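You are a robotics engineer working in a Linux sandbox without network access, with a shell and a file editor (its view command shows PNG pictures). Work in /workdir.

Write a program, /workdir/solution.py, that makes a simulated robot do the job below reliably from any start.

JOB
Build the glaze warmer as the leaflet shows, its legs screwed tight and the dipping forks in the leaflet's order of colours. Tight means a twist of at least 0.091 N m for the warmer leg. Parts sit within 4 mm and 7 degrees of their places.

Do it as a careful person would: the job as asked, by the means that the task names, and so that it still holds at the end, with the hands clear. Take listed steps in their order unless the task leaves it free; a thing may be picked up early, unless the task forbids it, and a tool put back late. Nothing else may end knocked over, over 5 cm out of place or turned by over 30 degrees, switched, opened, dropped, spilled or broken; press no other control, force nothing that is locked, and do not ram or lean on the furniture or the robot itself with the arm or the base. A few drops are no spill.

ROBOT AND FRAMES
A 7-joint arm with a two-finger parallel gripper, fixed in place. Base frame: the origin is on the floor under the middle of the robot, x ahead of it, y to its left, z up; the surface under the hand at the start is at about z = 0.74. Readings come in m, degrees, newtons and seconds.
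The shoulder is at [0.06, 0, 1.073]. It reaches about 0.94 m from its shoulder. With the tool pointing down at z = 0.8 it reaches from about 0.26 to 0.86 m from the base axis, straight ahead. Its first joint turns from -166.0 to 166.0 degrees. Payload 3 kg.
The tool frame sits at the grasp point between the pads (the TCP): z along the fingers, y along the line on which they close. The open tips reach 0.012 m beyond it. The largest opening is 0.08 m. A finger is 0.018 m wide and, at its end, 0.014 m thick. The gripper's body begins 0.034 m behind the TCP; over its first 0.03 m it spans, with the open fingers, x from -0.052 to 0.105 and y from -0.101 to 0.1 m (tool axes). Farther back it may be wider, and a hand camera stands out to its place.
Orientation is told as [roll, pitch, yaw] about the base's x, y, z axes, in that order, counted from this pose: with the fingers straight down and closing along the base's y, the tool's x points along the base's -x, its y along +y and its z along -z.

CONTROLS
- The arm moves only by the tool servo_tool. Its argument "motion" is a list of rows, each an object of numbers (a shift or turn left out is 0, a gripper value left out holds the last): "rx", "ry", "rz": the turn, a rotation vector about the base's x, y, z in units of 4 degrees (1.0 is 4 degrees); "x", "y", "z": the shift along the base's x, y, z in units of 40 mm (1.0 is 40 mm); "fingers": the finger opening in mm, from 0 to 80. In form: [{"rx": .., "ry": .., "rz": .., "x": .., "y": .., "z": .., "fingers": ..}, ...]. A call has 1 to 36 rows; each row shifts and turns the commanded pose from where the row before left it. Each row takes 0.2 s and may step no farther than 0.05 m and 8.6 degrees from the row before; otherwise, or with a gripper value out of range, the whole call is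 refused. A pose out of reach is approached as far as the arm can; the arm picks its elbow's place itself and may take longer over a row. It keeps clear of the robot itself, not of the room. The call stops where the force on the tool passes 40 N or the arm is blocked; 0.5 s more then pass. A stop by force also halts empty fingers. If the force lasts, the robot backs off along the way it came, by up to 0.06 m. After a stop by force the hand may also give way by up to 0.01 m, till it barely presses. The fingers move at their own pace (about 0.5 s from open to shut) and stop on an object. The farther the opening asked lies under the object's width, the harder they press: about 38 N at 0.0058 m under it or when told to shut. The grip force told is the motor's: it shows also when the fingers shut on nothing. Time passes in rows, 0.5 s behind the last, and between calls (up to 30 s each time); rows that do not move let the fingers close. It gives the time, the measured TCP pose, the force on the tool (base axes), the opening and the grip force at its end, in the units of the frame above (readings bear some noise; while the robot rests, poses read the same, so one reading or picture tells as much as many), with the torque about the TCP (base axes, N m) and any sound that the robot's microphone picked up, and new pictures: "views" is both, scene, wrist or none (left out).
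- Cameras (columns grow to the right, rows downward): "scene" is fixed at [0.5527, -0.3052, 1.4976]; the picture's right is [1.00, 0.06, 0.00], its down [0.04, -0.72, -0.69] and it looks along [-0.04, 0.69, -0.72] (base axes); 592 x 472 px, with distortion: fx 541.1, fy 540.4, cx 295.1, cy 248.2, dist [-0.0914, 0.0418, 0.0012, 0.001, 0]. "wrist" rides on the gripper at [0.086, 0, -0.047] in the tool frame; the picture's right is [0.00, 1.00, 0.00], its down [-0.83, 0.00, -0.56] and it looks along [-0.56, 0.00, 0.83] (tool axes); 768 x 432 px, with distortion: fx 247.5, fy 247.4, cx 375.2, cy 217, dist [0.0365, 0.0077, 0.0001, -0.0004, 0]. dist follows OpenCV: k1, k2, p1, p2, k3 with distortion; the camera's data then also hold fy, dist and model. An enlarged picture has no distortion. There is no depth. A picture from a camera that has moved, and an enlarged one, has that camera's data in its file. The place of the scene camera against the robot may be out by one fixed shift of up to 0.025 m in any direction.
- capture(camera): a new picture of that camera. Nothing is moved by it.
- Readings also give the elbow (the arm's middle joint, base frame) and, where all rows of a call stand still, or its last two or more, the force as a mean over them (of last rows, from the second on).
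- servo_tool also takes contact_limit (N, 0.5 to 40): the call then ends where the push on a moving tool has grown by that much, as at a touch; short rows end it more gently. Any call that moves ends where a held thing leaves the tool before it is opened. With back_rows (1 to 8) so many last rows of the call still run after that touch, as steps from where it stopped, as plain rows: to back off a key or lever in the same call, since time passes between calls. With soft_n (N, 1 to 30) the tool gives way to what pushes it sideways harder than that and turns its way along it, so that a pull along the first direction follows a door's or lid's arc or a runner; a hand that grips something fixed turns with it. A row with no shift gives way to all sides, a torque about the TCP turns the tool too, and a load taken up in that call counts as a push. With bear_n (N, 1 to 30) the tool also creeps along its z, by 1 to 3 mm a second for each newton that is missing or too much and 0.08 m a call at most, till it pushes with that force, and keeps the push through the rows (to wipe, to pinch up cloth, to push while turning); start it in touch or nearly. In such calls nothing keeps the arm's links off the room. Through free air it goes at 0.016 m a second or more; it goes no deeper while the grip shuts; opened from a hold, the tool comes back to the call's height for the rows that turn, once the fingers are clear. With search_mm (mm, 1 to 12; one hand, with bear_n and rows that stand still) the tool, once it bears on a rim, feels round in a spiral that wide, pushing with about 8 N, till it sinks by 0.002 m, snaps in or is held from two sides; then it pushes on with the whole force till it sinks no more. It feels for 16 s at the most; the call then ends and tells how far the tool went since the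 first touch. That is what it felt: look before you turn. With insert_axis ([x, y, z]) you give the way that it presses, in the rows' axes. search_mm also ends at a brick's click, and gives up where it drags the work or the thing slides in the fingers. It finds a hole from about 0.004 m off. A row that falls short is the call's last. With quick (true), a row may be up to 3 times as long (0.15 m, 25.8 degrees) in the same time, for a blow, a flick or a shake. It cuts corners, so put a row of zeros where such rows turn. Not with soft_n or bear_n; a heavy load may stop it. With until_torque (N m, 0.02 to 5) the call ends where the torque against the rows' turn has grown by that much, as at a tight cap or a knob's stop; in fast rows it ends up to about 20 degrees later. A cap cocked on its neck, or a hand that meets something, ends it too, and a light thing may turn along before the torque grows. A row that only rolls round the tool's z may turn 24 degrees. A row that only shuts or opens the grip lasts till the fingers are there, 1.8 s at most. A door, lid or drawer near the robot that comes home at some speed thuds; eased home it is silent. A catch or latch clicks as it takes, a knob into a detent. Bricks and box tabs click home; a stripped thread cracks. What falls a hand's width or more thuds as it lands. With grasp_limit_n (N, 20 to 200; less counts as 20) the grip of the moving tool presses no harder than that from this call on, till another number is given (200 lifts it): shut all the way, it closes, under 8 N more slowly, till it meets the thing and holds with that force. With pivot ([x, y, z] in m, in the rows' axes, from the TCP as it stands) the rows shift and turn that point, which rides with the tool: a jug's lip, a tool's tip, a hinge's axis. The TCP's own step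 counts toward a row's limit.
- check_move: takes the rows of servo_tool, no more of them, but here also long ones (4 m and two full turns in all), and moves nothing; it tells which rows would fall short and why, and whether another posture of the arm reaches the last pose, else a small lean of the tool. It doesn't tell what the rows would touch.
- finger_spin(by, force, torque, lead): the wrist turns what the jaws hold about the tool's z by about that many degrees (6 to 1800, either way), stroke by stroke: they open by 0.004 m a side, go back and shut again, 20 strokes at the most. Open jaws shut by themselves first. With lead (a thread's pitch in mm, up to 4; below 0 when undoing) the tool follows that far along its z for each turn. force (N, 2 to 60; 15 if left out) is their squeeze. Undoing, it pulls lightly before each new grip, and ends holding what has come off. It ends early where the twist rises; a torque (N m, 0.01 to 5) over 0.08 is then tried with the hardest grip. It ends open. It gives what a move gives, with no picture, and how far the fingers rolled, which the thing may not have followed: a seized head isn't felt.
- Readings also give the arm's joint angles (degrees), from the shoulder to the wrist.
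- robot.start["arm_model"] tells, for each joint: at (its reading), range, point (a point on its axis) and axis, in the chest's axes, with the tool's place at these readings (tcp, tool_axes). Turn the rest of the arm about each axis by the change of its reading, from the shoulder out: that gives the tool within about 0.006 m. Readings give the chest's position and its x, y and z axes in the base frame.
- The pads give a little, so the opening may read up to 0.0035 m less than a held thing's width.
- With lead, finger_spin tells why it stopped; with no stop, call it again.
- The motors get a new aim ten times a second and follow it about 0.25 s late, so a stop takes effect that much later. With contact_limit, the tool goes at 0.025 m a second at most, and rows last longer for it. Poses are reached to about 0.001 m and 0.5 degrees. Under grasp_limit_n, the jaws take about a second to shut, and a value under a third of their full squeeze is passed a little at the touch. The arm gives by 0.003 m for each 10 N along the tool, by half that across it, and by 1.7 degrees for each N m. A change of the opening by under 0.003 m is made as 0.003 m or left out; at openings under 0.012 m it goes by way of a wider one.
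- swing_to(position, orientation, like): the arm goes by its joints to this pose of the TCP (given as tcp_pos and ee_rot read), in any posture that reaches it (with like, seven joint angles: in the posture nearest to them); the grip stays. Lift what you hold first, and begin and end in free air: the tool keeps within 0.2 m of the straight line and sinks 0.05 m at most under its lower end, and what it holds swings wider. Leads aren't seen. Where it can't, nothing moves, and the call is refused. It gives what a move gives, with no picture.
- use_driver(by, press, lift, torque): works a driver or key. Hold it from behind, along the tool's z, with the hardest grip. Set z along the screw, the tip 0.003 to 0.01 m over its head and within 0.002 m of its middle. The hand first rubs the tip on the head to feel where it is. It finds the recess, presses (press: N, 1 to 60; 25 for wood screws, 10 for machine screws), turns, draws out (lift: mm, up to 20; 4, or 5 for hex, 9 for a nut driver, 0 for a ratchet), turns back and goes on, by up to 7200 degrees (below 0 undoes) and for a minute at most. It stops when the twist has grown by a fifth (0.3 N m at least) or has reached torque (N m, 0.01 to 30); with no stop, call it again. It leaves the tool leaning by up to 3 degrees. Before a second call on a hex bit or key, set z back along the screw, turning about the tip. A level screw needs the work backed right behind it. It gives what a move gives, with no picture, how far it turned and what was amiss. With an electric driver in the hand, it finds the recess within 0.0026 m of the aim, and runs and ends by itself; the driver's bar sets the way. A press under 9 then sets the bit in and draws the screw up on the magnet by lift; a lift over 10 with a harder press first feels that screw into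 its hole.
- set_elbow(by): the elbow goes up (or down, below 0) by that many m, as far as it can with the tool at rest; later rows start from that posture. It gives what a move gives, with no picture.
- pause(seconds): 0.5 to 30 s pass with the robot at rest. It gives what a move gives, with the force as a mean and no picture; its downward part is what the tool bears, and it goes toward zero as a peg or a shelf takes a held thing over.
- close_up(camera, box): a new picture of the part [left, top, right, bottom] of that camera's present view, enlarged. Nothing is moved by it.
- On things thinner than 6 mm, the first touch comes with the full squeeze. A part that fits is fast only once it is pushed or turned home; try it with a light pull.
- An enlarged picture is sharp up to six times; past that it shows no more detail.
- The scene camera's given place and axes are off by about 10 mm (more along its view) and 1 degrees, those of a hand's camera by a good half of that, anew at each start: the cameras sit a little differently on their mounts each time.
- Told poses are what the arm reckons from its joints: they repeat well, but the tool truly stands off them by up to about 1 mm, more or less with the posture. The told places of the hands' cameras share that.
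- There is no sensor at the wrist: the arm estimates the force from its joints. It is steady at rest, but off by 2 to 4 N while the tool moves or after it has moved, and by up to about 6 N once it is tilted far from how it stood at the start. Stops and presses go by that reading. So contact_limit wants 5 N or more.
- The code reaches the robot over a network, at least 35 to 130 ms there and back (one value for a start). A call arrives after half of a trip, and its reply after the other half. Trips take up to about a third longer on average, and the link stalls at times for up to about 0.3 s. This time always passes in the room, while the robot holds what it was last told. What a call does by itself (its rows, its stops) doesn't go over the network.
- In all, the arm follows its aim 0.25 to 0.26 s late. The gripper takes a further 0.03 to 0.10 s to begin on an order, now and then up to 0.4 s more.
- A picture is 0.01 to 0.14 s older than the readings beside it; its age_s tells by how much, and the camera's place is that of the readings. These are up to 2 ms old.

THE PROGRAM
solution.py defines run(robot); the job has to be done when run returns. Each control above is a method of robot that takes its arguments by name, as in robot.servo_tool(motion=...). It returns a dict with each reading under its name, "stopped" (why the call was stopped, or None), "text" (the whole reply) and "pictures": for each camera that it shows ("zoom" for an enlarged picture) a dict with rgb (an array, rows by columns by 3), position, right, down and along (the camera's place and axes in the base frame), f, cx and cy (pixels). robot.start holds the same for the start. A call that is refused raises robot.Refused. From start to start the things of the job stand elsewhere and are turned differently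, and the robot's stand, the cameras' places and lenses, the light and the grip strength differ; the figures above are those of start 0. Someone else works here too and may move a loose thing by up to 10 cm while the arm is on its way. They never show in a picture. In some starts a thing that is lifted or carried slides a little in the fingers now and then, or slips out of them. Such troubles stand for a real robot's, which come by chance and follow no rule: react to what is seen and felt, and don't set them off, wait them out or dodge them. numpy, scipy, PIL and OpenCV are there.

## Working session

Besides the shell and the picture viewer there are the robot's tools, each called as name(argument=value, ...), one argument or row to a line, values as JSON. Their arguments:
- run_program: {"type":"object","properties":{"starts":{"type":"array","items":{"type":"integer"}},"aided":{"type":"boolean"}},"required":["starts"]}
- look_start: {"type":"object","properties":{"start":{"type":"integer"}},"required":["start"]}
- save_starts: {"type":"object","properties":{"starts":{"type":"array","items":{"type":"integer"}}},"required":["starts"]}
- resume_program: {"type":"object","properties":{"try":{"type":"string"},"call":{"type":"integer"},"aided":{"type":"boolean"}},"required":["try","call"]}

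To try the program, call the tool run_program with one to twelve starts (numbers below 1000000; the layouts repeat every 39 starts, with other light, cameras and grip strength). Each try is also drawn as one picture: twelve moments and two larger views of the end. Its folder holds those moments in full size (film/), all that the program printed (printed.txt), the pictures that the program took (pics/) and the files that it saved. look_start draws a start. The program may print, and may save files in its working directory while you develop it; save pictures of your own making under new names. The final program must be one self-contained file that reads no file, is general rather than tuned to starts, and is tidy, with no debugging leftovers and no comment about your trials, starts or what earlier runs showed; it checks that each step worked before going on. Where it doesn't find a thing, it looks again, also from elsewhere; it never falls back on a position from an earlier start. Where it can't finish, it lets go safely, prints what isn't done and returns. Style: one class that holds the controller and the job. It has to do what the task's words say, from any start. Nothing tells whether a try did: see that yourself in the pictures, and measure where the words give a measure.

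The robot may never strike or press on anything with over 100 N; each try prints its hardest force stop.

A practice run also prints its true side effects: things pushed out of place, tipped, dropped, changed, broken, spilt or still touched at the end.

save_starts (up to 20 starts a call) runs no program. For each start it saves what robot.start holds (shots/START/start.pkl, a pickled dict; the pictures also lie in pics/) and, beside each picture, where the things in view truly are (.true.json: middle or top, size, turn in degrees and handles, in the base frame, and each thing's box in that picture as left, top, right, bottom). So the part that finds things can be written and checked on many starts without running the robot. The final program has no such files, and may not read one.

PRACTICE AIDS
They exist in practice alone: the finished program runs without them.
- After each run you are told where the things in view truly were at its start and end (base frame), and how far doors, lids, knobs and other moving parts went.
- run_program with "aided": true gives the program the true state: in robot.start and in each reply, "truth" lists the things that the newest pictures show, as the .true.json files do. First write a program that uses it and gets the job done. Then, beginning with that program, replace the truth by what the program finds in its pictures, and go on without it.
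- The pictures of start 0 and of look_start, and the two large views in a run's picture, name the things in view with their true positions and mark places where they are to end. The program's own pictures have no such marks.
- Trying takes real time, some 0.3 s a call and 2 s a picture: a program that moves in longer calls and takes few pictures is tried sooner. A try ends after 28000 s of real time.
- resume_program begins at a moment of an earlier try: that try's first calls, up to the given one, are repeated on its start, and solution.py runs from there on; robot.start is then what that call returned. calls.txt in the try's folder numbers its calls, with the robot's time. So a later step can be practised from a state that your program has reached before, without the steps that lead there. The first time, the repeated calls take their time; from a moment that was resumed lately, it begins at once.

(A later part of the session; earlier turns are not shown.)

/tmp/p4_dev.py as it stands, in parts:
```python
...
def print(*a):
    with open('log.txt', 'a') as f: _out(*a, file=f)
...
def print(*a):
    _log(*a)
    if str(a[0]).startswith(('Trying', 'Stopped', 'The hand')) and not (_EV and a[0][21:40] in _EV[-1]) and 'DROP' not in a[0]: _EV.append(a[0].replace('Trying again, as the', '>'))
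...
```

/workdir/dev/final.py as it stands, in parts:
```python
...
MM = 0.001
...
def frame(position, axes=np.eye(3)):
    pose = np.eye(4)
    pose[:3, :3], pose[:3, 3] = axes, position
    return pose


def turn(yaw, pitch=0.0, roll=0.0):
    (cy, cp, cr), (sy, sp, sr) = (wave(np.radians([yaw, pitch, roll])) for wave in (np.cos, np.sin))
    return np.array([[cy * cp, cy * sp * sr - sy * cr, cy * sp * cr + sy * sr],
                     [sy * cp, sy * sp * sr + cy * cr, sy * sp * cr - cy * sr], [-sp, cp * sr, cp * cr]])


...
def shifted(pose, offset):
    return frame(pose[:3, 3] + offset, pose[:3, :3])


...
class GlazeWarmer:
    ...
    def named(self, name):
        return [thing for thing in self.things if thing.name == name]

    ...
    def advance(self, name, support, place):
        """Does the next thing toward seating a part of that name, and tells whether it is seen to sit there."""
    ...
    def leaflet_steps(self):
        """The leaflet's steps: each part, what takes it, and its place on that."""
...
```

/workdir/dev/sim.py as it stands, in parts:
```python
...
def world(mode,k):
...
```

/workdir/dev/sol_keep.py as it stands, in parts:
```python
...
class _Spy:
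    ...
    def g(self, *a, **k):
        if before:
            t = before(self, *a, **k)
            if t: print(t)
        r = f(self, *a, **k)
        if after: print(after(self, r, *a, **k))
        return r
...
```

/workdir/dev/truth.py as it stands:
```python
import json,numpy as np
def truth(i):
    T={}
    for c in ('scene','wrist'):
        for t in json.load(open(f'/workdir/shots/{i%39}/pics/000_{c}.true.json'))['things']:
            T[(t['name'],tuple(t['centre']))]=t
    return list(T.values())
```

View /workdir/dev/t.png

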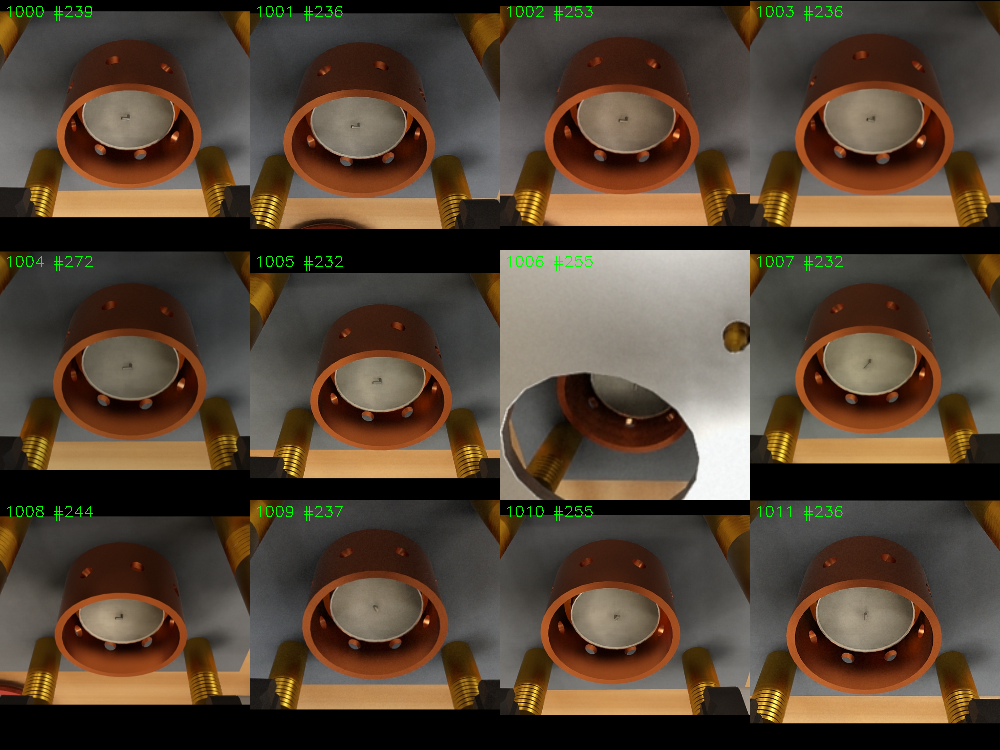

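run_program(
  starts=[1012,1013,1014,1015,1016,1017,1018,1019,1020,1021,1022,1023],
)

```text
start 1012: the program ran to its end; ended at 949 s after 374 calls; force stops 0; side effects: none; picture: runs/040_start1012/film.png
truly, at the start (base frame, m): warmer base middle [0.56, 0.301, 0.758], turned -46.0 degrees; candle holder middle [0.393, 0.505, 0.759], turned 106.0 degrees; tealight middle [0.3, 0.577, 0.758], turned 35.0 degrees; wind screen middle [0.341, 0.641, 0.766], turned -72.0 degrees; top plate middle [0.486, 0.58, 0.766], turned -46.0 degrees; glaze pot middle [0.929, 0.187, 0.775], turned -69.0 degrees; glaze pot lid middle [0.622, 0.465, 0.765], turned 141.0 degrees; dip cup middle [0.701, 0.178, 0.767], turned 16.0 degrees; dip cup middle [0.774, 0.113, 0.767], turned -6.0 degrees; blue dipping fork middle [0.723, 0.052, 0.811], turned -46.0 degrees; green dipping fork middle [0.661, 0.117, 0.811], turned -46.0 degrees; yellow dipping fork middle [0.754, 0.019, 0.811], turned -46.0 degrees; pink dipping fork middle [0.692, 0.084, 0.811], turned -46.0 degrees; warmer leg middle [0.287, 0.506, 0.798], turned -46.0 degrees; warmer leg middle [0.318, 0.474, 0.798], turned -46.0 degrees; warmer leg middle [0.349, 0.441, 0.798], turned -46.0 degrees
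truly, at the end (base frame, m): warmer base middle [0.559, 0.3, 0.758], turned -46.0 degrees; top plate middle [0.533, 0.326, 0.829], turned -46.0 degrees; glaze pot middle [0.503, 0.358, 0.842], turned -46.0 degrees; glaze pot lid middle [0.52, 0.34, 0.877], turned 86.0 degrees; dip cup middle [0.597, 0.211, 0.776], turned -49.0 degrees; dip cup middle [0.648, 0.259, 0.776], turned -20.0 degrees; blue dipping fork middle [0.544, 0.253, 0.83], turned 0.0 degrees; green dipping fork middle [0.564, 0.273, 0.83], turned -21.0 degrees; yellow dipping fork middle [0.584, 0.293, 0.83], turned -21.0 degrees; pink dipping fork middle [0.605, 0.312, 0.83], turned -11.0 degrees; warmer leg middle [0.46, 0.34, 0.799], turned 10.0 degrees; warmer leg middle [0.522, 0.4, 0.799], turned -35.0 degrees; warmer leg middle [0.52, 0.278, 0.799], turned -26.0 degrees; warmer leg middle [0.582, 0.338, 0.799], turned -25.0 degrees; beech work board middle [0.6, 0.339, 0.745], turned -46.0 degrees; fork block middle [0.708, 0.068, 0.781], turned -46.0 degrees
The glaze warmer is built.

start 1013: the program ran to its end; ended at 1025 s after 393 calls; force stops 0; side effects: none; picture: runs/040_start1013/film.png
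truly, at the start (base frame, m): warmer base middle [0.606, 0.354, 0.758], turned -45.0 degrees; candle holder middle [0.49, 0.506, 0.759], turned -45.0 degrees; tealight middle [0.42, 0.563, 0.758], turned -62.0 degrees; wind screen middle [0.373, 0.661, 0.766], turned -12.0 degrees; top plate middle [0.528, 0.632, 0.766], turned -45.0 degrees; glaze pot middle [0.893, 0.284, 0.775], turned 127.0 degrees; glaze pot lid middle [0.702, 0.465, 0.765], turned 36.0 degrees; dip cup middle [0.782, 0.232, 0.767], turned -45.0 degrees; dip cup middle [0.878, 0.12, 0.767], turned 158.0 degrees; blue dipping fork middle [0.772, 0.107, 0.811], turned -45.0 degrees; green dipping fork middle [0.709, 0.171, 0.811], turned -45.0 degrees; yellow dipping fork middle [0.803, 0.075, 0.811], turned -45.0 degrees; pink dipping fork middle [0.74, 0.139, 0.811], turned -45.0 degrees; warmer leg middle [0.33, 0.555, 0.798], turned -45.0 degrees; warmer leg middle [0.361, 0.523, 0.798], turned -45.0 degrees; warmer leg middle [0.393, 0.491, 0.798], turned -45.0 degrees
truly, at the end (base frame, m): warmer base middle [0.604, 0.352, 0.758], turned -45.0 degrees; top plate middle [0.578, 0.378, 0.829], turned -46.0 degrees; glaze pot middle [0.547, 0.41, 0.842], turned -46.0 degrees; glaze pot lid middle [0.564, 0.391, 0.877], turned -130.0 degrees; dip cup middle [0.643, 0.265, 0.776], turned 159.0 degrees; dip cup middle [0.691, 0.313, 0.776], turned -27.0 degrees; blue dipping fork middle [0.589, 0.306, 0.83], turned 8.0 degrees; green dipping fork middle [0.608, 0.326, 0.83], turned -1.0 degrees; yellow dipping fork middle [0.629, 0.345, 0.83], turned -20.0 degrees; pink dipping fork middle [0.648, 0.365, 0.83], turned -10.0 degrees; warmer leg middle [0.504, 0.391, 0.799], turned 22.0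 degrees; warmer leg middle [0.565, 0.452, 0.799], turned -19.0 degrees; warmer leg middle [0.565, 0.33, 0.799], turned -25.0 degrees; warmer leg middle [0.626, 0.391, 0.799], turned -23.0 degrees; beech work board middle [0.645, 0.392, 0.745], turned -45.0 degrees; fork block middle [0.756, 0.123, 0.781], turned -45.0 degrees
Trying again, as the tealight is not where it was.
The glaze warmer is built.

start 1014: the program ran to its end; ended at 968 s after 385 calls; force stops 0; side effects: none; picture: runs/040_start1014/film.png
truly, at the start (base frame, m): warmer base middle [0.499, 0.315, 0.758], turned -45.0 degrees; candle holder middle [0.382, 0.467, 0.759], turned -45.0 degrees; tealight middle [0.247, 0.596, 0.758], turned 162.0 degrees; wind screen middle [0.304, 0.683, 0.766], turned 21.0 degrees; top plate middle [0.419, 0.593, 0.766], turned -45.0 degrees; glaze pot middle [0.795, 0.229, 0.775], turned -35.0 degrees; glaze pot lid middle [0.651, 0.349, 0.765], turned 73.0 degrees; dip cup middle [0.652, 0.195, 0.767], turned -73.0 degrees; dip cup middle [0.746, 0.124, 0.767], turned -45.0 degrees; blue dipping fork middle [0.666, 0.069, 0.811], turned -45.0 degrees; green dipping fork middle [0.603, 0.133, 0.811], turned -45.0 degrees; yellow dipping fork middle [0.698, 0.037, 0.811], turned -45.0 degrees; pink dipping fork middle [0.635, 0.101, 0.811], turned -45.0 degrees; warmer leg middle [0.221, 0.514, 0.798], turned -45.0 degrees; warmer leg middle [0.253, 0.483, 0.798], turned -45.0 degrees; warmer leg middle [0.285, 0.451, 0.798], turned -45.0 degrees
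truly, at the end (base frame, m): warmer base middle [0.497, 0.313, 0.758], turned -45.0 degrees; wind screen middle [0.458, 0.351, 0.782], turned -5.0 degrees; top plate middle [0.471, 0.339, 0.829], turned -45.0 degrees; glaze pot middle [0.441, 0.37, 0.842], turned -45.0 degrees; glaze pot lid middle [0.458, 0.352, 0.877], turned 77.0 degrees; dip cup middle [0.537, 0.226, 0.776], turned -129.0 degrees; dip cup middle [0.585, 0.274, 0.776], turned -60.0 degrees; blue dipping fork middle [0.483, 0.267, 0.83], turned 3.0 degrees; green dipping fork middle [0.502, 0.287, 0.83], turned -11.0 degrees; yellow dipping fork middle [0.523, 0.306, 0.83], turned -11.0 degrees; pink dipping fork middle [0.542, 0.326, 0.83], turned -9.0 degrees; warmer leg middle [0.397, 0.351, 0.799], turned 18.0 degrees; warmer leg middle [0.458, 0.291, 0.799], turned -22.0 degrees; warmer leg middle [0.519, 0.352, 0.799], turned -22.0 degrees; beech work board middle [0.538, 0.353, 0.745], turned -45.0 degrees; fork block middle [0.651, 0.085, 0.781], turned -45.0 degrees
Trying again, as the blue fork slipped out of the fingers.
The glaze warmer is built.

start 1015: the program ran to its end; ended at 949 s after 355 calls; force stops 0; side effects: none; picture: runs/040_start1015/film.png
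truly, at the start (base frame, m): warmer base middle [0.481, 0.389, 0.758], turned 132.0 degrees; candle holder middle [0.296, 0.723, 0.759], turned 1.0 degrees; tealight middle [0.305, 0.616, 0.758], turned -64.0 degrees; wind screen middle [0.234, 0.668, 0.766], turned -147.0 degrees; top plate middle [0.419, 0.663, 0.766], turned -45.0 degrees; glaze pot middle [0.748, 0.37, 0.775], turned -53.0 degrees; glaze pot lid middle [0.614, 0.506, 0.765], turned -70.0 degrees; dip cup middle [0.674, 0.244, 0.767], turned -121.0 degrees; dip cup middle [0.844, 0.228, 0.767], turned 160.0 degrees; blue dipping fork middle [0.666, 0.14, 0.811], turned -45.0 degrees; green dipping fork middle [0.603, 0.203, 0.811], turned -45.0 degrees; yellow dipping fork middle [0.698, 0.108, 0.811], turned -45.0 degrees; pink dipping fork middle [0.635, 0.171, 0.811], turned -45.0 degrees; warmer leg middle [0.221, 0.585, 0.798], turned -45.0 degrees; warmer leg middle [0.253, 0.553, 0.798], turned -45.0 degrees; warmer leg middle [0.285, 0.521, 0.798], turned -45.0 degrees
truly, at the end (base frame, m): warmer base middle [0.48, 0.387, 0.758], turned 132.0 degrees; wind screen middle [0.517, 0.346, 0.782], turned 175.0 degrees; top plate middle [0.505, 0.36, 0.829], turned 132.0 degrees; glaze pot middle [0.534, 0.328, 0.842], turned 133.0 degrees; glaze pot lid middle [0.518, 0.347, 0.877], turned -76.0 degrees; dip cup middle [0.445, 0.478, 0.776], turned 1.0 degrees; dip cup middle [0.393, 0.431, 0.776], turned 132.0 degrees; blue dipping fork middle [0.496, 0.432, 0.83], turned -3.0 degrees; green dipping fork middle [0.475, 0.413, 0.83], turned -3.0 degrees; yellow dipping fork middle [0.455, 0.394, 0.83], turned -12.0 degrees; pink dipping fork middle [0.435, 0.376, 0.83], turned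 -23.0 degrees; warmer leg middle [0.456, 0.349, 0.799], turned 9.0 degrees; warmer leg middle [0.52, 0.407, 0.799], turned -35.0 degrees; warmer leg middle [0.514, 0.286, 0.799], turned -27.0 degrees; warmer leg middle [0.577, 0.343, 0.799], turned -41.0 degrees; beech work board middle [0.538, 0.424, 0.745], turned -45.0 degrees
The glaze warmer is built.

start 1016: the program ran to its end; ended at 957 s after 360 calls; force stops 0; side effects: none; picture: runs/040_start1016/film.png
truly, at the start (base frame, m): warmer base middle [0.53, 0.343, 0.758], turned -48.0 degrees; candle holder middle [0.402, 0.51, 0.759], turned 125.0 degrees; tealight middle [0.368, 0.558, 0.758], turned -48.0 degrees; wind screen middle [0.33, 0.683, 0.766], turned 26.0 degrees; top plate middle [0.463, 0.624, 0.766], turned -48.0 degrees; glaze pot middle [0.816, 0.248, 0.775], turned 55.0 degrees; glaze pot lid middle [0.606, 0.472, 0.765], turned 146.0 degrees; dip cup middle [0.671, 0.21, 0.767], turned -28.0 degrees; dip cup middle [0.826, 0.117, 0.767], turned -45.0 degrees; blue dipping fork middle [0.687, 0.089, 0.811], turned -48.0 degrees; green dipping fork middle [0.626, 0.156, 0.811], turned -48.0 degrees; yellow dipping fork middle [0.717, 0.056, 0.811], turned -48.0 degrees; pink dipping fork middle [0.656, 0.123, 0.811], turned -48.0 degrees; warmer leg middle [0.262, 0.555, 0.798], turned -48.0 degrees; warmer leg middle [0.293, 0.522, 0.798], turned -48.0 degrees; warmer leg middle [0.323, 0.489, 0.798], turned -48.0 degrees
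truly, at the end (base frame, m): warmer base middle [0.529, 0.341, 0.758], turned -47.0 degrees; top plate middle [0.504, 0.366, 0.829], turned -48.0 degrees; glaze pot middle [0.475, 0.398, 0.842], turned -47.0 degrees; glaze pot lid middle [0.491, 0.379, 0.877], turned -11.0 degrees; dip cup middle [0.565, 0.252, 0.776], turned -84.0 degrees; dip cup middle [0.615, 0.297, 0.776], turned 138.0 degrees; blue dipping fork middle [0.513, 0.294, 0.83], turned 4.0 degrees; green dipping fork middle [0.533, 0.313, 0.83], turned -7.0 degrees; yellow dipping fork middle [0.553, 0.332, 0.83], turned -24.0 degrees; pink dipping fork middle [0.575, 0.35, 0.83], turned -15.0 degrees; warmer leg middle [0.431, 0.383, 0.799], turned 16.0 degrees; warmer leg middle [0.494, 0.442, 0.799], turned -15.0 degrees; warmer leg middle [0.489, 0.32, 0.799], turned -28.0 degrees; warmer leg middle [0.552, 0.379, 0.799], turned -20.0 degrees; beech work board middle [0.571, 0.38, 0.745], turned -48.0 degrees; fork block middle [0.672, 0.106, 0.781], turned -48.0 degrees
The glaze warmer is built.

start 1017: the program ran to its end; ended at 1087 s after 415 calls; force stops 0; side effects: none; picture: runs/040_start1017/film.png
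truly, at the start (base frame, m): warmer base middle [0.534, 0.35, 0.758], turned -45.0 degrees; candle holder middle [0.383, 0.549, 0.759], turned -11.0 degrees; tealight middle [0.322, 0.588, 0.758], turned -36.0 degrees; wind screen middle [0.343, 0.719, 0.766], turned -73.0 degrees; top plate middle [0.454, 0.628, 0.766], turned -45.0 degrees; glaze pot middle [0.838, 0.251, 0.775], turned -45.0 degrees; glaze pot lid middle [0.655, 0.464, 0.765], turned 66.0 degrees; dip cup middle [0.689, 0.238, 0.767], turned -102.0 degrees; dip cup middle [0.781, 0.159, 0.767], turned -45.0 degrees; blue dipping fork middle [0.702, 0.104, 0.811], turned -45.0 degrees; green dipping fork middle [0.638, 0.168, 0.811], turned -45.0 degrees; yellow dipping fork middle [0.734, 0.072, 0.811], turned -45.0 degrees; pink dipping fork middle [0.67, 0.136, 0.811], turned -45.0 degrees; warmer leg middle [0.256, 0.55, 0.798], turned -45.0 degrees; warmer leg middle [0.288, 0.518, 0.798], turned -45.0 degrees; warmer leg middle [0.32, 0.486, 0.798], turned -45.0 degrees
truly, at the end (base frame, m): warmer base middle [0.533, 0.349, 0.758], turned -45.0 degrees; top plate middle [0.509, 0.374, 0.829], turned -45.0 degrees; glaze pot middle [0.478, 0.405, 0.842], turned -46.0 degrees; glaze pot lid middle [0.496, 0.387, 0.877], turned 101.0 degrees; dip cup middle [0.573, 0.261, 0.776], turned 35.0 degrees; dip cup middle [0.62, 0.309, 0.776], turned -59.0 degrees; blue dipping fork middle [0.521, 0.302, 0.83], turned 0.0 degrees; green dipping fork middle [0.541, 0.322, 0.83], turned -10.0 degrees; yellow dipping fork middle [0.56, 0.342, 0.83], turned -29.0 degrees; pink dipping fork middle [0.58, 0.362, 0.83], turned -9.0 degrees; warmer leg middle [0.433, 0.388, 0.799], turned 15.0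 degrees; warmer leg middle [0.494, 0.327, 0.799], turned -17.0 degrees; warmer leg middle [0.555, 0.388, 0.799], turned -175.0 degrees; beech work board middle [0.573, 0.389, 0.745], turned -45.0 degrees; fork block middle [0.686, 0.12, 0.781], turned -45.0 degrees; warmer leaflet middle [0.826, 0.535, 0.873], turned -42.0 degrees
Trying again, as the leg slipped out of the fingers.
Trying again, as the cup slipped out of the fingers.
The glaze warmer is built.

start 1018: the program ran to its end; ended at 929 s after 351 calls; force stops 0; side effects: none; picture: runs/040_start1018/film.png
truly, at the start (base frame, m): warmer base middle [0.357, 0.385, 0.758], turned -45.0 degrees; candle holder middle [0.234, 0.531, 0.759], turned -69.0 degrees; tealight middle [0.154, 0.602, 0.758], turned -102.0 degrees; wind screen middle [0.191, 0.752, 0.766], turned 115.0 degrees; top plate middle [0.277, 0.663, 0.766], turned -45.0 degrees; glaze pot middle [0.703, 0.262, 0.775], turned 65.0 degrees; glaze pot lid middle [0.458, 0.522, 0.765], turned 97.0 degrees; dip cup middle [0.513, 0.245, 0.767], turned 134.0 degrees; dip cup middle [0.639, 0.15, 0.767], turned -70.0 degrees; blue dipping fork middle [0.525, 0.14, 0.811], turned -45.0 degrees; green dipping fork middle [0.461, 0.203, 0.811], turned -45.0 degrees; yellow dipping fork middle [0.557, 0.108, 0.811], turned -45.0 degrees; pink dipping fork middle [0.493, 0.171, 0.811], turned -45.0 degrees; warmer leg middle [0.08, 0.585, 0.798], turned -45.0 degrees; warmer leg middle [0.111, 0.553, 0.798], turned -45.0 degrees; warmer leg middle [0.143, 0.521, 0.798], turned -45.0 degrees
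truly, at the end (base frame, m): warmer base middle [0.358, 0.385, 0.758], turned -45.0 degrees; top plate middle [0.332, 0.411, 0.829], turned -45.0 degrees; glaze pot middle [0.301, 0.443, 0.842], turned -45.0 degrees; glaze pot lid middle [0.319, 0.425, 0.877], turned 72.0 degrees; dip cup middle [0.397, 0.296, 0.776], turned 29.0 degrees; dip cup middle [0.444, 0.345, 0.776], turned -136.0 degrees; blue dipping fork middle [0.344, 0.34, 0.83], turned 10.0 degrees; green dipping fork middle [0.364, 0.359, 0.83], turned 0.0 degrees; yellow dipping fork middle [0.384, 0.379, 0.83], turned -9.0 degrees; pink dipping fork middle [0.404, 0.399, 0.83], turned -20.0 degrees; warmer leg middle [0.258, 0.424, 0.799], turned 16.0 degrees; warmer leg middle [0.319, 0.485, 0.799], turned 0.0 degrees; warmer leg middle [0.319, 0.363, 0.799], turned -4.0 degrees; warmer leg middle [0.379, 0.424, 0.799], turned -6.0 degrees; beech work board middle [0.396, 0.424, 0.745], turned -45.0 degrees; fork block middle [0.509, 0.156, 0.781], turned -45.0 degrees
The glaze warmer is built.

start 1019: the program ran to its end; ended at 966 s after 374 calls; force stops 0; side effects: none; picture: runs/040_start1019/film.png
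truly, at the start (base frame, m): warmer base middle [0.465, 0.403, 0.758], turned -38.0 degrees; candle holder middle [0.376, 0.6, 0.759], turned -43.0 degrees; tealight middle [0.319, 0.653, 0.758], turned -43.0 degrees; wind screen middle [0.244, 0.737, 0.766], turned -103.0 degrees; top plate middle [0.409, 0.727, 0.766], turned -43.0 degrees; glaze pot middle [0.77, 0.434, 0.775], turned 132.0 degrees; glaze pot lid middle [0.578, 0.537, 0.765], turned 98.0 degrees; dip cup middle [0.741, 0.313, 0.767], turned -172.0 degrees; dip cup middle [0.857, 0.34, 0.767], turned -134.0 degrees; blue dipping fork middle [0.672, 0.211, 0.811], turned -43.0 degrees; green dipping fork middle [0.607, 0.272, 0.811], turned -43.0 degrees; yellow dipping fork middle [0.705, 0.18, 0.811], turned -43.0 degrees; pink dipping fork middle [0.639, 0.241, 0.811], turned -43.0 degrees; warmer leg middle [0.214, 0.643, 0.798], turned -43.0 degrees; warmer leg middle [0.246, 0.612, 0.798], turned -43.0 degrees; warmer leg middle [0.279, 0.581, 0.798], turned -43.0 degrees
truly, at the end (base frame, m): warmer base middle [0.466, 0.402, 0.758], turned -38.0 degrees; wind screen middle [0.423, 0.436, 0.782], turned -131.0 degrees; top plate middle [0.437, 0.424, 0.829], turned -39.0 degrees; glaze pot middle [0.402, 0.451, 0.842], turned -38.0 degrees; glaze pot lid middle [0.422, 0.435, 0.877], turned 121.0 degrees; dip cup middle [0.516, 0.32, 0.776], turned 109.0 degrees; dip cup middle [0.557, 0.373, 0.776], turned -42.0 degrees; blue dipping fork middle [0.456, 0.353, 0.83], turned 8.0 degrees; green dipping fork middle [0.474, 0.375, 0.83], turned -2.0 degrees; yellow dipping fork middle [0.492, 0.397, 0.83], turned -22.0 degrees; pink dipping fork middle [0.509, 0.419, 0.83], turned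 -12.0 degrees; warmer leg middle [0.416, 0.497, 0.799], turned 13.0 degrees; warmer leg middle [0.362, 0.429, 0.799], turned -18.0 degrees; warmer leg middle [0.483, 0.443, 0.799], turned -26.0 degrees; warmer leg middle [0.43, 0.376, 0.799], turned -26.0 degrees; beech work board middle [0.535, 0.491, 0.745], turned -43.0 degrees
Trying again, as the cup can't be reached.
The glaze warmer is built.

start 1020: the program ran to its end; ended at 947 s after 371 calls; force stops 0; side effects: none; picture: runs/040_start1020/film.png
truly, at the start (base frame, m): warmer base middle [0.463, 0.35, 0.758], turned -45.0 degrees; candle holder middle [0.346, 0.502, 0.759], turned -45.0 degrees; tealight middle [0.262, 0.555, 0.758], turned 122.0 degrees; wind screen middle [0.276, 0.713, 0.766], turned -134.0 degrees; top plate middle [0.383, 0.628, 0.766], turned -45.0 degrees; glaze pot middle [0.841, 0.199, 0.775], turned 27.0 degrees; glaze pot lid middle [0.515, 0.493, 0.765], turned 109.0 degrees; dip cup middle [0.747, 0.099, 0.767], turned 56.0 degrees; dip cup middle [0.731, 0.28, 0.767], turned 121.0 degrees; blue dipping fork middle [0.631, 0.104, 0.811], turned -45.0 degrees; green dipping fork middle [0.567, 0.168, 0.811], turned -45.0 degrees; yellow dipping fork middle [0.663, 0.072, 0.811], turned -45.0 degrees; pink dipping fork middle [0.599, 0.136, 0.811], turned -45.0 degrees; warmer leg middle [0.186, 0.55, 0.798], turned -45.0 degrees; warmer leg middle [0.217, 0.518, 0.798], turned -45.0 degrees; warmer leg middle [0.249, 0.486, 0.798], turned -45.0 degrees
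truly, at the end (base frame, m): warmer base middle [0.463, 0.35, 0.758], turned -45.0 degrees; wind screen middle [0.424, 0.388, 0.782], turned -159.0 degrees; top plate middle [0.438, 0.376, 0.829], turned -45.0 degrees; glaze pot middle [0.407, 0.407, 0.842], turned -45.0 degrees; glaze pot lid middle [0.425, 0.389, 0.877], turned -57.0 degrees; dip cup middle [0.55, 0.31, 0.776], turned 70.0 degrees; dip cup middle [0.502, 0.263, 0.776], turned 37.0 degrees; blue dipping fork middle [0.45, 0.304, 0.83], turned -1.0 degrees; green dipping fork middle [0.468, 0.325, 0.83], turned -10.0 degrees; yellow dipping fork middle [0.489, 0.344, 0.83], turned -20.0 degrees; pink dipping fork middle [0.509, 0.363, 0.83], turned -8.0 degrees; warmer leg middle [0.363, 0.389, 0.799], turned 8.0 degrees; warmer leg middle [0.424, 0.45, 0.799], turned -7.0 degrees; warmer leg middle [0.424, 0.328, 0.799], turned -32.0 degrees; warmer leg middle [0.485, 0.389, 0.799], turned -16.0 degrees; beech work board middle [0.502, 0.389, 0.745], turned -45.0 degrees
Trying again, as the tealight is not where it was.
The glaze warmer is built.

start 1021: the program ran to its end; ended at 918 s after 374 calls; force stops 0; side effects: none; picture: runs/040_start1021/film.png
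truly, at the start (base frame, m): warmer base middle [0.625, 0.02, 0.758], turned -90.0 degrees; candle holder middle [0.66, 0.22, 0.759], turned -179.0 degrees; tealight middle [0.65, 0.288, 0.758], turned -90.0 degrees; wind screen middle [0.65, 0.385, 0.766], turned -111.0 degrees; top plate middle [0.765, 0.273, 0.766], turned -90.0 degrees; glaze pot middle [0.787, -0.25, 0.775], turned -117.0 degrees; glaze pot lid middle [0.761, 0.101, 0.765], turned -154.0 degrees; dip cup middle [0.665, -0.19, 0.767], turned -90.0 degrees; dip cup middle [0.665, -0.29, 0.767], turned -90.0 degrees; blue dipping fork middle [0.57, -0.273, 0.811], turned -90.0 degrees; green dipping fork middle [0.57, -0.183, 0.811], turned -90.0 degrees; yellow dipping fork middle [0.57, -0.318, 0.811], turned -90.0 degrees; pink dipping fork middle [0.57, -0.228, 0.811], turned -90.0 degrees; warmer leg middle [0.57, 0.358, 0.798], turned -90.0 degrees; warmer leg middle [0.57, 0.313, 0.798], turned -90.0 degrees; warmer leg middle [0.57, 0.268, 0.798], turned -90.0 degrees
truly, at the end (base frame, m): warmer base middle [0.624, 0.019, 0.758], turned -90.0 degrees; wind screen middle [0.624, 0.074, 0.782], turned -142.0 degrees; top plate middle [0.623, 0.056, 0.829], turned -90.0 degrees; glaze pot middle [0.623, 0.101, 0.842], turned -89.0 degrees; glaze pot lid middle [0.623, 0.076, 0.877], turned 57.0 degrees; dip cup middle [0.59, -0.07, 0.776], turned -141.0 degrees; dip cup middle [0.658, -0.07, 0.776], turned -90.0 degrees; blue dipping fork middle [0.581, -0.003, 0.83], turned -41.0 degrees; green dipping fork middle [0.609, -0.003, 0.83], turned -41.0 degrees; yellow dipping fork middle [0.637, -0.002, 0.83], turned -61.0 degrees; pink dipping fork middle [0.665, -0.003, 0.83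], turned -72.0 degrees; warmer leg middle [0.581, 0.117, 0.799], turned -34.0 degrees; warmer leg middle [0.667, 0.118, 0.799], turned -56.0 degrees; warmer leg middle [0.581, 0.031, 0.799], turned -63.0 degrees; warmer leg middle [0.667, 0.032, 0.799], turned -59.0 degrees; beech work board middle [0.68, 0.02, 0.745], turned -90.0 degrees
Trying again, as the holder is not where it was.
The glaze warmer is built.

start 1022: the program ran to its end; ended at 913 s after 358 calls; force stops 0; side effects: none; picture: runs/040_start1022/film.png
truly, at the start (base frame, m): warmer base middle [0.463, 0.353, 0.758], turned -43.0 degrees; candle holder middle [0.3, 0.555, 0.759], turned 116.0 degrees; tealight middle [0.255, 0.705, 0.758], turned 123.0 degrees; wind screen middle [0.206, 0.64, 0.766], turned 58.0 degrees; top plate middle [0.373, 0.628, 0.766], turned -43.0 degrees; glaze pot middle [0.797, 0.262, 0.775], turned 140.0 degrees; glaze pot lid middle [0.587, 0.43, 0.765], turned -143.0 degrees; dip cup middle [0.643, 0.239, 0.767], turned -43.0 degrees; dip cup middle [0.769, 0.125, 0.767], turned 120.0 degrees; blue dipping fork middle [0.639, 0.113, 0.811], turned -43.0 degrees; green dipping fork middle [0.573, 0.175, 0.811], turned -43.0 degrees; yellow dipping fork middle [0.672, 0.083, 0.811], turned -43.0 degrees; pink dipping fork middle [0.606, 0.144, 0.811], turned -43.0 degrees; warmer leg middle [0.179, 0.544, 0.798], turned -43.0 degrees; warmer leg middle [0.211, 0.513, 0.798], turned -43.0 degrees; warmer leg middle [0.244, 0.482, 0.798], turned -43.0 degrees
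truly, at the end (base frame, m): warmer base middle [0.46, 0.351, 0.758], turned -42.0 degrees; top plate middle [0.433, 0.375, 0.829], turned -42.0 degrees; glaze pot middle [0.4, 0.405, 0.842], turned -43.0 degrees; glaze pot lid middle [0.418, 0.387, 0.877], turned -166.0 degrees; dip cup middle [0.503, 0.265, 0.776], turned -126.0 degrees; dip cup middle [0.55, 0.315, 0.776], turned 119.0 degrees; blue dipping fork middle [0.447, 0.304, 0.83], turned 4.0 degrees; green dipping fork middle [0.467, 0.325, 0.83], turned -6.0 degrees; yellow dipping fork middle [0.486, 0.346, 0.83], turned -15.0 degrees; pink dipping fork middle [0.505, 0.366, 0.83], turned -5.0 degrees; warmer leg middle [0.359, 0.385, 0.799], turned 9.0 degrees; warmer leg middle [0.416, 0.449, 0.799], turned -20.0 degrees; warmer leg middle [0.422, 0.327, 0.799], turned -28.0 degrees; warmer leg middle [0.48, 0.391, 0.799], turned -29.0 degrees; beech work board middle [0.5, 0.394, 0.745], turned -43.0 degrees; fork block middle [0.622, 0.129, 0.781], turned -43.0 degrees
The glaze warmer is built.

start 1023: the program ran to its end; ended at 1198 s after 459 calls; force stops 0; side effects: none; picture: runs/040_start1023/film.png
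truly, at the start (base frame, m): warmer base middle [0.472, 0.415, 0.758], turned 135.0 degrees; candle holder middle [0.257, 0.753, 0.759], turned -45.0 degrees; tealight middle [0.32, 0.803, 0.758], turned 130.0 degrees; wind screen middle [0.308, 0.684, 0.766], turned -12.0 degrees; top plate middle [0.421, 0.739, 0.766], turned -47.0 degrees; glaze pot middle [0.822, 0.351, 0.775], turned 36.0 degrees; glaze pot lid middle [0.59, 0.583, 0.765], turned 140.0 degrees; dip cup middle [0.675, 0.326, 0.767], turned -47.0 degrees; dip cup middle [0.734, 0.261, 0.767], turned -47.0 degrees; blue dipping fork middle [0.653, 0.208, 0.811], turned -47.0 degrees; green dipping fork middle [0.591, 0.274, 0.811], turned -47.0 degrees; yellow dipping fork middle [0.684, 0.176, 0.811], turned -47.0 degrees; pink dipping fork middle [0.622, 0.241, 0.811], turned -47.0 degrees; warmer leg middle [0.221, 0.667, 0.798], turned -47.0 degrees; warmer leg middle [0.252, 0.634, 0.798], turned -47.0 degrees; warmer leg middle [0.283, 0.601, 0.798], turned -47.0 degrees
truly, at the end (base frame, m): warmer base middle [0.472, 0.412, 0.758], turned 134.0 degrees; top plate middle [0.497, 0.386, 0.829], turned 135.0 degrees; glaze pot middle [0.528, 0.353, 0.842], turned 135.0 degrees; glaze pot lid middle [0.511, 0.371, 0.877], turned 135.0 degrees; dip cup middle [0.434, 0.5, 0.776], turned 47.0 degrees; dip cup middle [0.384, 0.453, 0.776], turned 117.0 degrees; blue dipping fork middle [0.485, 0.457, 0.83], turned 7.0 degrees; green dipping fork middle [0.466, 0.437, 0.83], turned 18.0 degrees; yellow dipping fork middle [0.446, 0.418, 0.83], turned -23.0 degrees; pink dipping fork middle [0.426, 0.398, 0.83], turned -23.0 degrees; warmer leg middle [0.45, 0.374, 0.799], turned 3.0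 degrees; warmer leg middle [0.511, 0.434, 0.799], turned -14.0 degrees; warmer leg middle [0.51, 0.312, 0.799], turned -109.0 degrees; warmer leg middle [0.571, 0.372, 0.799], turned -62.0 degrees; beech work board middle [0.533, 0.497, 0.745], turned -47.0 degrees; fork block middle [0.638, 0.225, 0.781], turned -47.0 degrees
The glaze warmer is built.
```

```bash
cd /workdir; cat dev/sim.py; awk '{print $4}' runs/040_start1023/calls.txt | sort | uniq -c; awk '{print $4}' runs/040_start1018/calls.txt | sort | uniq -c; for r in runs/0[23]*_start{5,44,83,122}; do [ -f $r/log.txt ] && echo $r && grep -h "plan cup\|detour\|Trying" $r/log.txt; done
```

```text
"""offline planning test: python3 sim.py mode first last"""
import sys; sys.path.insert(0,'/workdir/dev')
from lay import *
from multiprocessing import Pool
START=pickle.load(open('/workdir/shots/0/start.pkl','rb'))
class Mock(GlazeWarmer):
    def __init__(s,items,leaf):
        super().__init__(SimpleNamespace(start=START,Refused=KeyError)); s.log=[]
        s.things=[s.thing(n,p) for n,p in items]; s.things.sort(key=lambda t:t.name!='base'); s.base=s.things[0]
        s.things.append(s.thing('leaflet',leaf)); s.fork_order=list(FORK_COLOURS); s.note_racks()
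    def survey(s): pass
    def confirm(s,t): pass
    def take(s,t,held,seat):
        p=s.obstacles(but=t); e=s.taking(t.pose,held,p),s.setting(t.kind,seat,held,p)
        s.log.append((t.name,e,slant_of(t.pose@held.reach),'p' if held.width<.005 else 's' if held.odd in (18,30) else '')); s.held,s.hold=t,held; return True
    def insert(s,sup,place): pass
    def let_go(s,t): s.held=None
    def set_down(s,pose): s.held.pose=pose; s.held=None; s.log[-1]=('~'+s.log[-1][0],)+s.log[-1][1:]
    def screw_tight(s,leg): s.free_sweep(leg,leg.pose); leg.tight=True; leg.pose=leg.seat[0].pose@leg.seat[1]
    def free_hand(s): raise KeyError
def world(mode,k):
    rng=np.random.default_rng(k); i=k%39; B=board_of(i); items=layout(i)
    if mode!='true':
        B=frame([*SHOULDER[:2],.75],turn(rng.choice([-45,-45,-45,-90])+rng.uniform(-3,3)))@frame([rng.uniform(-.065,.146),rng.uniform(.535,.69),0])
        items=[(n,p@frame([0,0,0],turn(rng.uniform(0,360))) if n=='pot' and False else p) for n,p in items]
    leaf=B@frame([rng.uniform(-.127,.115),rng.uniform(.19,.25),-.01],turn(rng.uniform(-10,10),0,90-np.degrees(SHEET_LEAN)))
    if mode=='true':
        for f in glob.glob('/workdir/runs/02[1-8]_*/log.txt'):
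            if int(f.split('start')[1].split('/')[0])%39==i:
                m=re.search(r'ORDER.*\] \[(.*)\] yaw (\S+)',open(f).read())
                if m: leaf=frame(np.array(m[1].split(),float)*MM,turn(float(m[2]),0,90-np.degrees(SHEET_LEAN)))
    return Mock([(n,B@p) for n,p in items],leaf),rng
def one(a):
    g,rng=world(*a); t0=time.time(); out='ok'
    for name,sup,place in g.leaflet_steps():
        try:
            for _ in range(5):
                if g.advance(name,g.named(sup)[0],place): break
            else: raise RuntimeError('loop '+name)
        except RuntimeError as e: out='FAIL '+str(e); break
    hard=' '.join(f"{n}:{e[0]:.0f}+{e[1]:.0f}/{sl:.0f}{w}" for n,e,sl,w in g.log if max(e)>19 or n[0]=='~' or sl>11 or w)
    return f"{a[1]} {out} {time.time()-t0:.0f}s {hard}"
if __name__=='__main__':
    ks=range(int(sys.argv[2]),int(sys.argv[3])) if len(sys.argv)==4 else [int(k) for k in sys.argv[2].split(',')]
    with Pool(2) as p:
        for r in p.imap(one,[(sys.argv[1],k) for k in ks]): print(r,flush=True)
      2 capture
    102 close_up
     59 finger_spin
    296 servo_tool
      2 capture
     84 close_up
     32 finger_spin
    233 servo_tool
runs/020_start5
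Trying again, as the leg slipped out of the fingers.
Trying again, as the leg is not where it was.
Trying again, as the leg is not where it was.
Trying again, as the leg is not where it was.
Trying again, as not found: leg.
EVENTS #95 leg slipped out of the fingers (lift 92 way 1) | Trying again, as the leg slipped out of the fingers. | #132 leg is not where it was (lift 0 way 0) | Trying again, as the leg is not where it was. | #153 leg is not where it was (lift 0 way 0) | Trying again, as the leg is not where it was. | #174 leg is not where it was (lift 0 way 0) | Trying again, as the leg is not where it was. | Trying again, as not found: leg. | #230 leg is not where it was (lift 0 way 0) | Stopped, as the leg is not where it was. Not done: leg, leg, holder, tealight, screen, plate, cup, cup, pot, lid, blue fork, green fork, yellow fork, pink fork.
runs/022_start5
runs/023_start5
runs/028_start83
  plan cup pick [20.  5.  0.] put [-58.89   5.     0.  ] at z 34
  plan cup None
  plan cup pick [190.  25.   0.] put [110.  25.   0.] at z 36
  plan cup None
  plan cup pick [20.  0.  0.] put [20.  0.  0.] at z 33
  plan cup None
  plan cup pick [20.  0.  0.] put [20.  0.  0.] at z 33
  plan cup None
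  plan cup pick [20.  0.  0.] put [20.  0.  0.] at z 33
  plan cup None
  plan cup pick [20.  0.  0.] put [20.  0.  0.] at z 33
  plan cup None
  plan cup pick [20.  0.  0.] put [20.  0.  0.] at z 33
  plan cup None
  plan cup pick [20.  0.  0.] put [20.  0.  0.] at z 33
  plan cup None
  plan cup pick [20.  0.  0.] put [20.  0.  0.] at z 33
  plan cup None
  plan cup pick [20.  0.  0.] put [20.  0.  0.] at z 33
  plan cup None
  plan cup pick [20.  0.  0.] put [20.  0.  0.] at z 33
  plan cup None
  plan cup pick [20.  0.  0.] put [20.  0.  0.] at z 33
  plan cup None
  plan cup pick [20.  0.  0.] put [20.  0.  0.] at z 33
  plan cup None
  plan cup pick [20.  0.  0.] put [20.  0.  0.] at z 33
  plan cup None
  plan cup pick [20.  0.  0.] put [20.  0.  0.] at z 33
  plan cup None
  plan cup pick [20.  0.  0.] put [20.  0.  0.] at z 33
  plan cup None
  plan cup pick [20.  0.  0.] put [20.  0.  0.] at z 33
  plan cup None
  plan cup pick [20.  0.  0.] put [20.  0.  0.] at z 33
  plan cup None
  plan cup pick [20.  0.  0.] put [20.  0.  0.] at z 33
  plan cup None
  plan cup pick [20.  0.  0.] put [20.  0.  0.] at z 33
  plan cup None
  plan cup pick [20.  0.  0.] put [20.  0.  0.] at z 33
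runs/029_start122
  plan cup 6 pick [20.  5.  0.] put [-58.93   5.     0.  ] at z 34 odd 0 w 54
  plan cup inf None
!!detour cup from [856.7 338.2 748.9] yaw 0.0 lean 0.0 to [739.1 327.9 749.6] yaw 90.0 lean 0.0 pick [-60.  -0.  20.] put [30. -0.  0.] at z 28 odd 15 w 3
  plan cup 24 pick [30.  5.  0.] put [1.1 5.  0. ] at z 34 odd 0 w 54
Trying again, as the lid slipped out of the fingers.
Trying again, as the blue fork DROP.
 no detour from [669.3 273.4 757.2] yaw 62.9 lean 91.7 to None None
Trying again, as the blue fork can't be reached.
 no detour from [669.3 273.4 757.2] yaw 62.9 lean 91.7 to None None
Trying again, as the blue fork can't be reached.
 no detour from [669.3 273.4 757.2] yaw 62.9 lean 91.7 to None None
Trying again, as the blue fork can't be reached.
 no detour from [669.3 273.4 757.2] yaw 62.9 lean 91.7 to None None
Trying again, as the blue fork can't be reached.
 no detour from [669.3 273.4 757.2] yaw 62.9 lean 91.7 to None None
Trying again, as the blue fork can't be reached.
 no detour from [669.3 273.4 757.2] yaw 62.9 lean 91.7 to None None
Trying again, as the green fork DROP.
 no detour from [552.6 260.6 757.2] yaw 45.1 lean 91.5 to None None
Trying again, as the green fork can't be reached.
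 no detour from [552.6 260.6 757.2] yaw 45.1 lean 91.5 to None None
Trying again, as the green fork can't be reached.
 no detour from [552.6 260.6 757.2] yaw 45.1 lean 91.5 to None None
Trying again, as the green fork can't be reached.
 no detour from [552.6 260.6 757.2] yaw 45.1 lean 91.5 to None None
Trying again, as the green fork can't be reached.
 no detour from [552.6 260.6 757.2] yaw 45.1 lean 91.5 to None None
Trying again, as the green fork can't be reached.
 no detour from [552.6 260.6 757.2] yaw 45.1 lean 91.5 to None None
Trying again, as the yellow fork DROP.
 no detour from [661.7 265.4 753.7] yaw -83.1 lean 89.3 to None None
Trying again, as the yellow fork can't be reached.
 no detour from [661.7 265.4 753.7] yaw -83.1 lean 89.3 to None None
Trying again, as the yellow fork can't be reached.
 no detour from [661.7 265.4 753.7] yaw -83.1 lean 89.3 to None None
Trying again, as the yellow fork can't be reached.
 no detour from [661.7 265.4 753.7] yaw -83.1 lean 89.3 to None None
Trying again, as the yellow fork can't be reached.
 no detour from [661.7 265.4 753.7] yaw -83.1 lean 89.3 to None None
Trying again, as the yellow fork can't be reached.
 no detour from [661.7 265.4 753.7] yaw -83.1 lean 89.3 to None None
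Trying again, as the pink fork DROP.
Trying again, as not found: pink fork.
Trying again, as not found: pink fork.
Trying again, as not found: pink fork.
Trying again, as not found: pink fork.
Trying again, as not found: pink fork.
EVENTS #37 search leg | #40 leg slid [-0. -0. 15.] [-0. -0.  0.] sh0.96 lift 7 way 210 | #233 detour cup | #288 lid slipped out of the fingers (lift 108 way 0) | #321 blue fork DROP (lift 91 way 122) | > blue fork can't be reached. | #363 green fork DROP (lift 92 way 77) | > green fork can't be reached. | #407 yellow fork DROP (lift 90 way 108) | > yellow fork can't be reached. | #449 pink fork DROP (lift 90 way 152) | Trying again, as not found: pink fork.
```

View /workdir/runs/040_start1019/film.png

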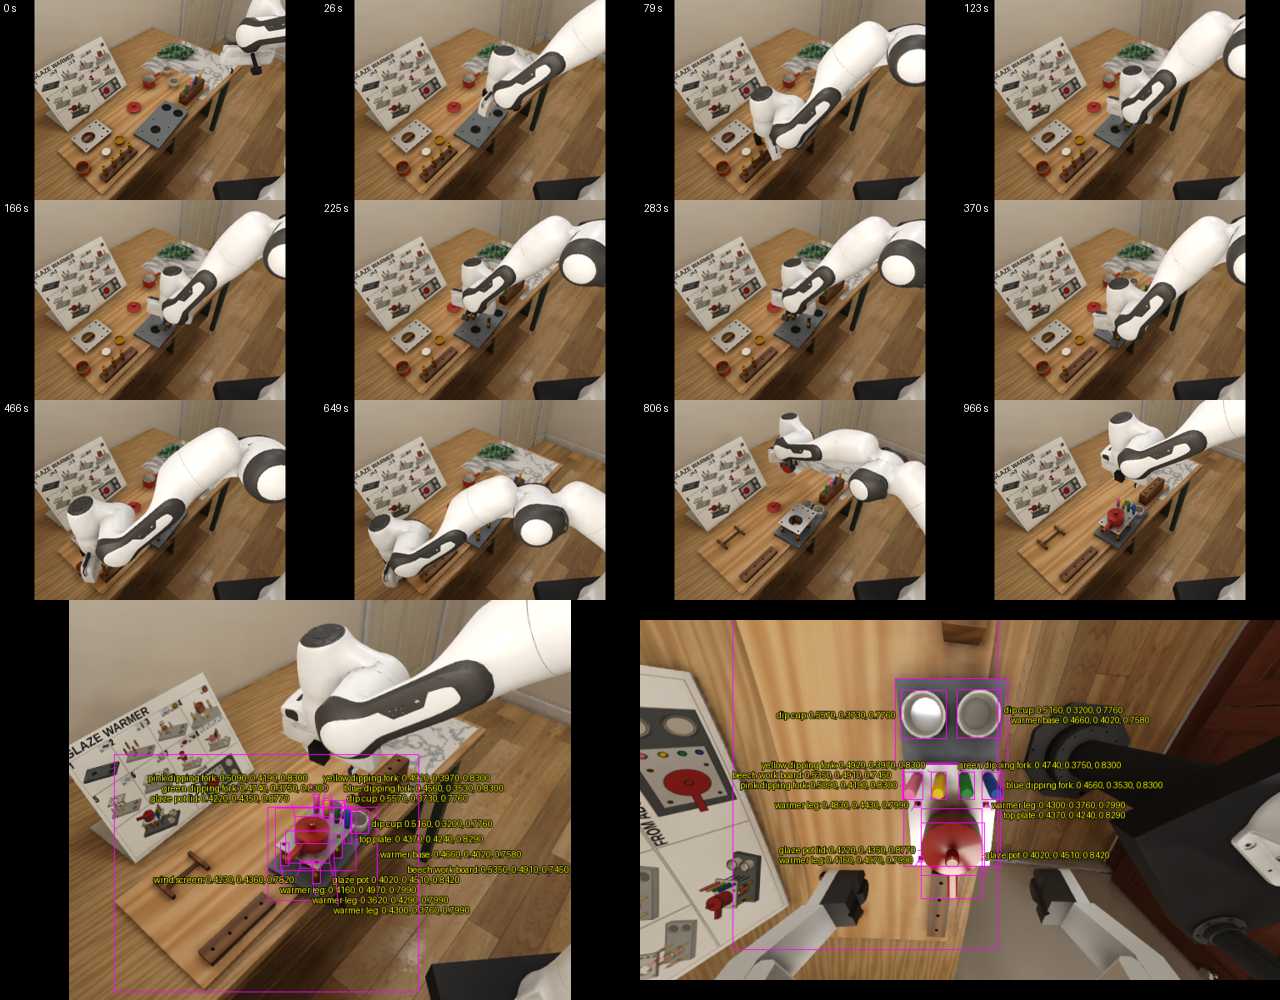

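```bash
cd /workdir/dev; cat lay.py; nproc; cat > sim2.py <<'E'
"""offline planning with measuring noise: python3 sim2.py layouts seeds"""
from sim import *
def noisy(a):
    i,seed=a; g,_=world('true',i); rng=np.random.default_rng(1000*seed+i)
    dz=rng.uniform(-2,.5)*MM
    for t in g.things:
        s=6 if t.name=='leaflet' else 1 if t.name=='base' else 1.5
        t.pose=shifted(t.pose@frame([0,0,0],turn(rng.normal(0,1.5 if t.name in('pot','leaflet') else .3))),np.r_[rng.normal(0,s*MM,2),dz+rng.normal(0,.5*MM)*(t.name!='base')]); t.home=t.pose
    t0=time.time(); out='ok'
    for name,sup,place in g.leaflet_steps():
        try:
            for _ in range(5):
                if g.advance(name,g.named(sup)[0],place): break
            else: raise RuntimeError('loop '+name)
        except RuntimeError as e: out='FAIL '+str(e); pickle.dump((g.things,g.floor,name),open(f'/tmp/fail_{i}_{seed}.pkl','wb')); break
    hard=' '.join(f"{n}:{e[0]:.0f}+{e[1]:.0f}/{sl:.0f}{w}" for n,e,sl,w in g.log if max(e)>19 or n[0]=='~' or sl>11 or w)
    return f"{i}/{seed} {out} {time.time()-t0:.0f}s {hard}"
if __name__=='__main__':
    L=range(39) if sys.argv[1]=='all' else [int(k) for k in sys.argv[1].split(',')]
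    with Pool(2) as p:
        for r in p.imap(noisy,[(i,s) for i in L for s in range(int(sys.argv[2]))]): print(r,flush=True)
E
timeout 560 python sim2.py 5 16
```

```text
import sys,re,glob,pickle,time
sys.path.insert(0,'/workdir/dev')
exec(open('/workdir/dev/final.py').read())
from truth import truth
np.set_printoptions(suppress=True,precision=2,linewidth=200)
NAMES={'warmer base':'base','candle holder':'holder','tealight':'tealight','wind screen':'screen','top plate':'plate','glaze pot':'pot','glaze pot lid':'lid','dip cup':'cup','warmer leg':'leg',**{c+' dipping fork':c+' fork' for c in FORK_COLOURS}}
OFF={'base':-55,'plate':-19,'pot':25.5}
def board_of(i):
    f=[t for t in truth(i) if 'fork' in t['name']]; c=np.mean([t['centre'] for t in f],0)
    return frame([*c[:2],0.75],turn(f[0]['yaw']))@frame([-.27,.11,0])
def layout(i):
    """things in the board's frame"""
    B=board_of(i); out=[]
    for t in truth(i):
        n=NAMES[t['name']]; p=frame([*t['centre'][:2],0.75+(SLAB if n=='base' else KINDS[n].stands*MM)],turn(t['yaw']))@frame([OFF.get(n,0)*MM,0,0])
        if n!='leg': out.append((n,np.linalg.inv(B)@p))
    for x in (-67.5,-22.5,22.5,67.5): out.append(('leg',frame([-.27+x*MM,-.11,.01])))
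    return out
if __name__=='__main__':
    seen={}
    for f in sorted(glob.glob('/workdir/runs/02[1-8]_*/log.txt')):
        i=int(f.split('start')[1].split('/')[0])%39
        m=re.search(r'ORDER.*\] \[(.*)\] yaw (\S+)',open(f).read())
        if m: seen[i]=(local(board_of(i),np.array(m[1].split(),float)*MM)*1000,wrap(float(m[2])-yaw_of(board_of(i))))
    for i in range(39):
        B=board_of(i); L=dict(layout(i))
        print(i,np.round(B[:2,3],3),round(yaw_of(B)),'shoulder in board',np.round(local(B,SHOULDER)[:2]*1000),'pot',np.round(L['pot'][:2,3]*1000),round(yaw_of(L['pot'])),f"{apart((B@L['pot'])[:3,3],SHOULDER):.2f}",'leaf',seen.get(i) and (np.round(seen[i][0][:2]),round(seen[i][1])))
2
5/0 ok 53s ~cup:27+0/20p cup:22+30/20
5/1 ok 22s ~cup:28+1/20p cup:2+23/5
5/2 ok 23s ~cup:28+1/20p cup:2+20/5 pot:10+9/15
5/3 ok 23s ~cup:27+1/20p cup:2+20/5 pot:9+9/15
5/4 ok 23s ~cup:28+1/20p cup:2+24/5 pot:10+9/15
5/5 ok 18s ~cup:27+0/20p cup:2+20/5
5/6 ok 45s ~cup:27+0/20p cup:22+30/20
5/7 ok 40s ~cup:27+0/20p cup:20+24/5s pot:9+9/15
5/8 ok 33s ~cup:28+1/20p cup:20+23/5s
5/9 ok 21s ~cup:28+1/20p cup:2+24/5
5/10 ok 47s ~cup:28+1/20p cup:23+30/20
5/11 ok 17s ~cup:28+0/20p cup:2+20/5
5/12 ok 19s ~cup:28+0/20p cup:2+20/5 pot:10+9/15
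5/13 ok 14s ~cup:28+1/20p cup:2+20/5
5/14 ok 34s ~cup:28+0/20p cup:22+30/20
5/15 ok 16s ~cup:28+0/20p cup:2+20/5 pot:10+9/15
```

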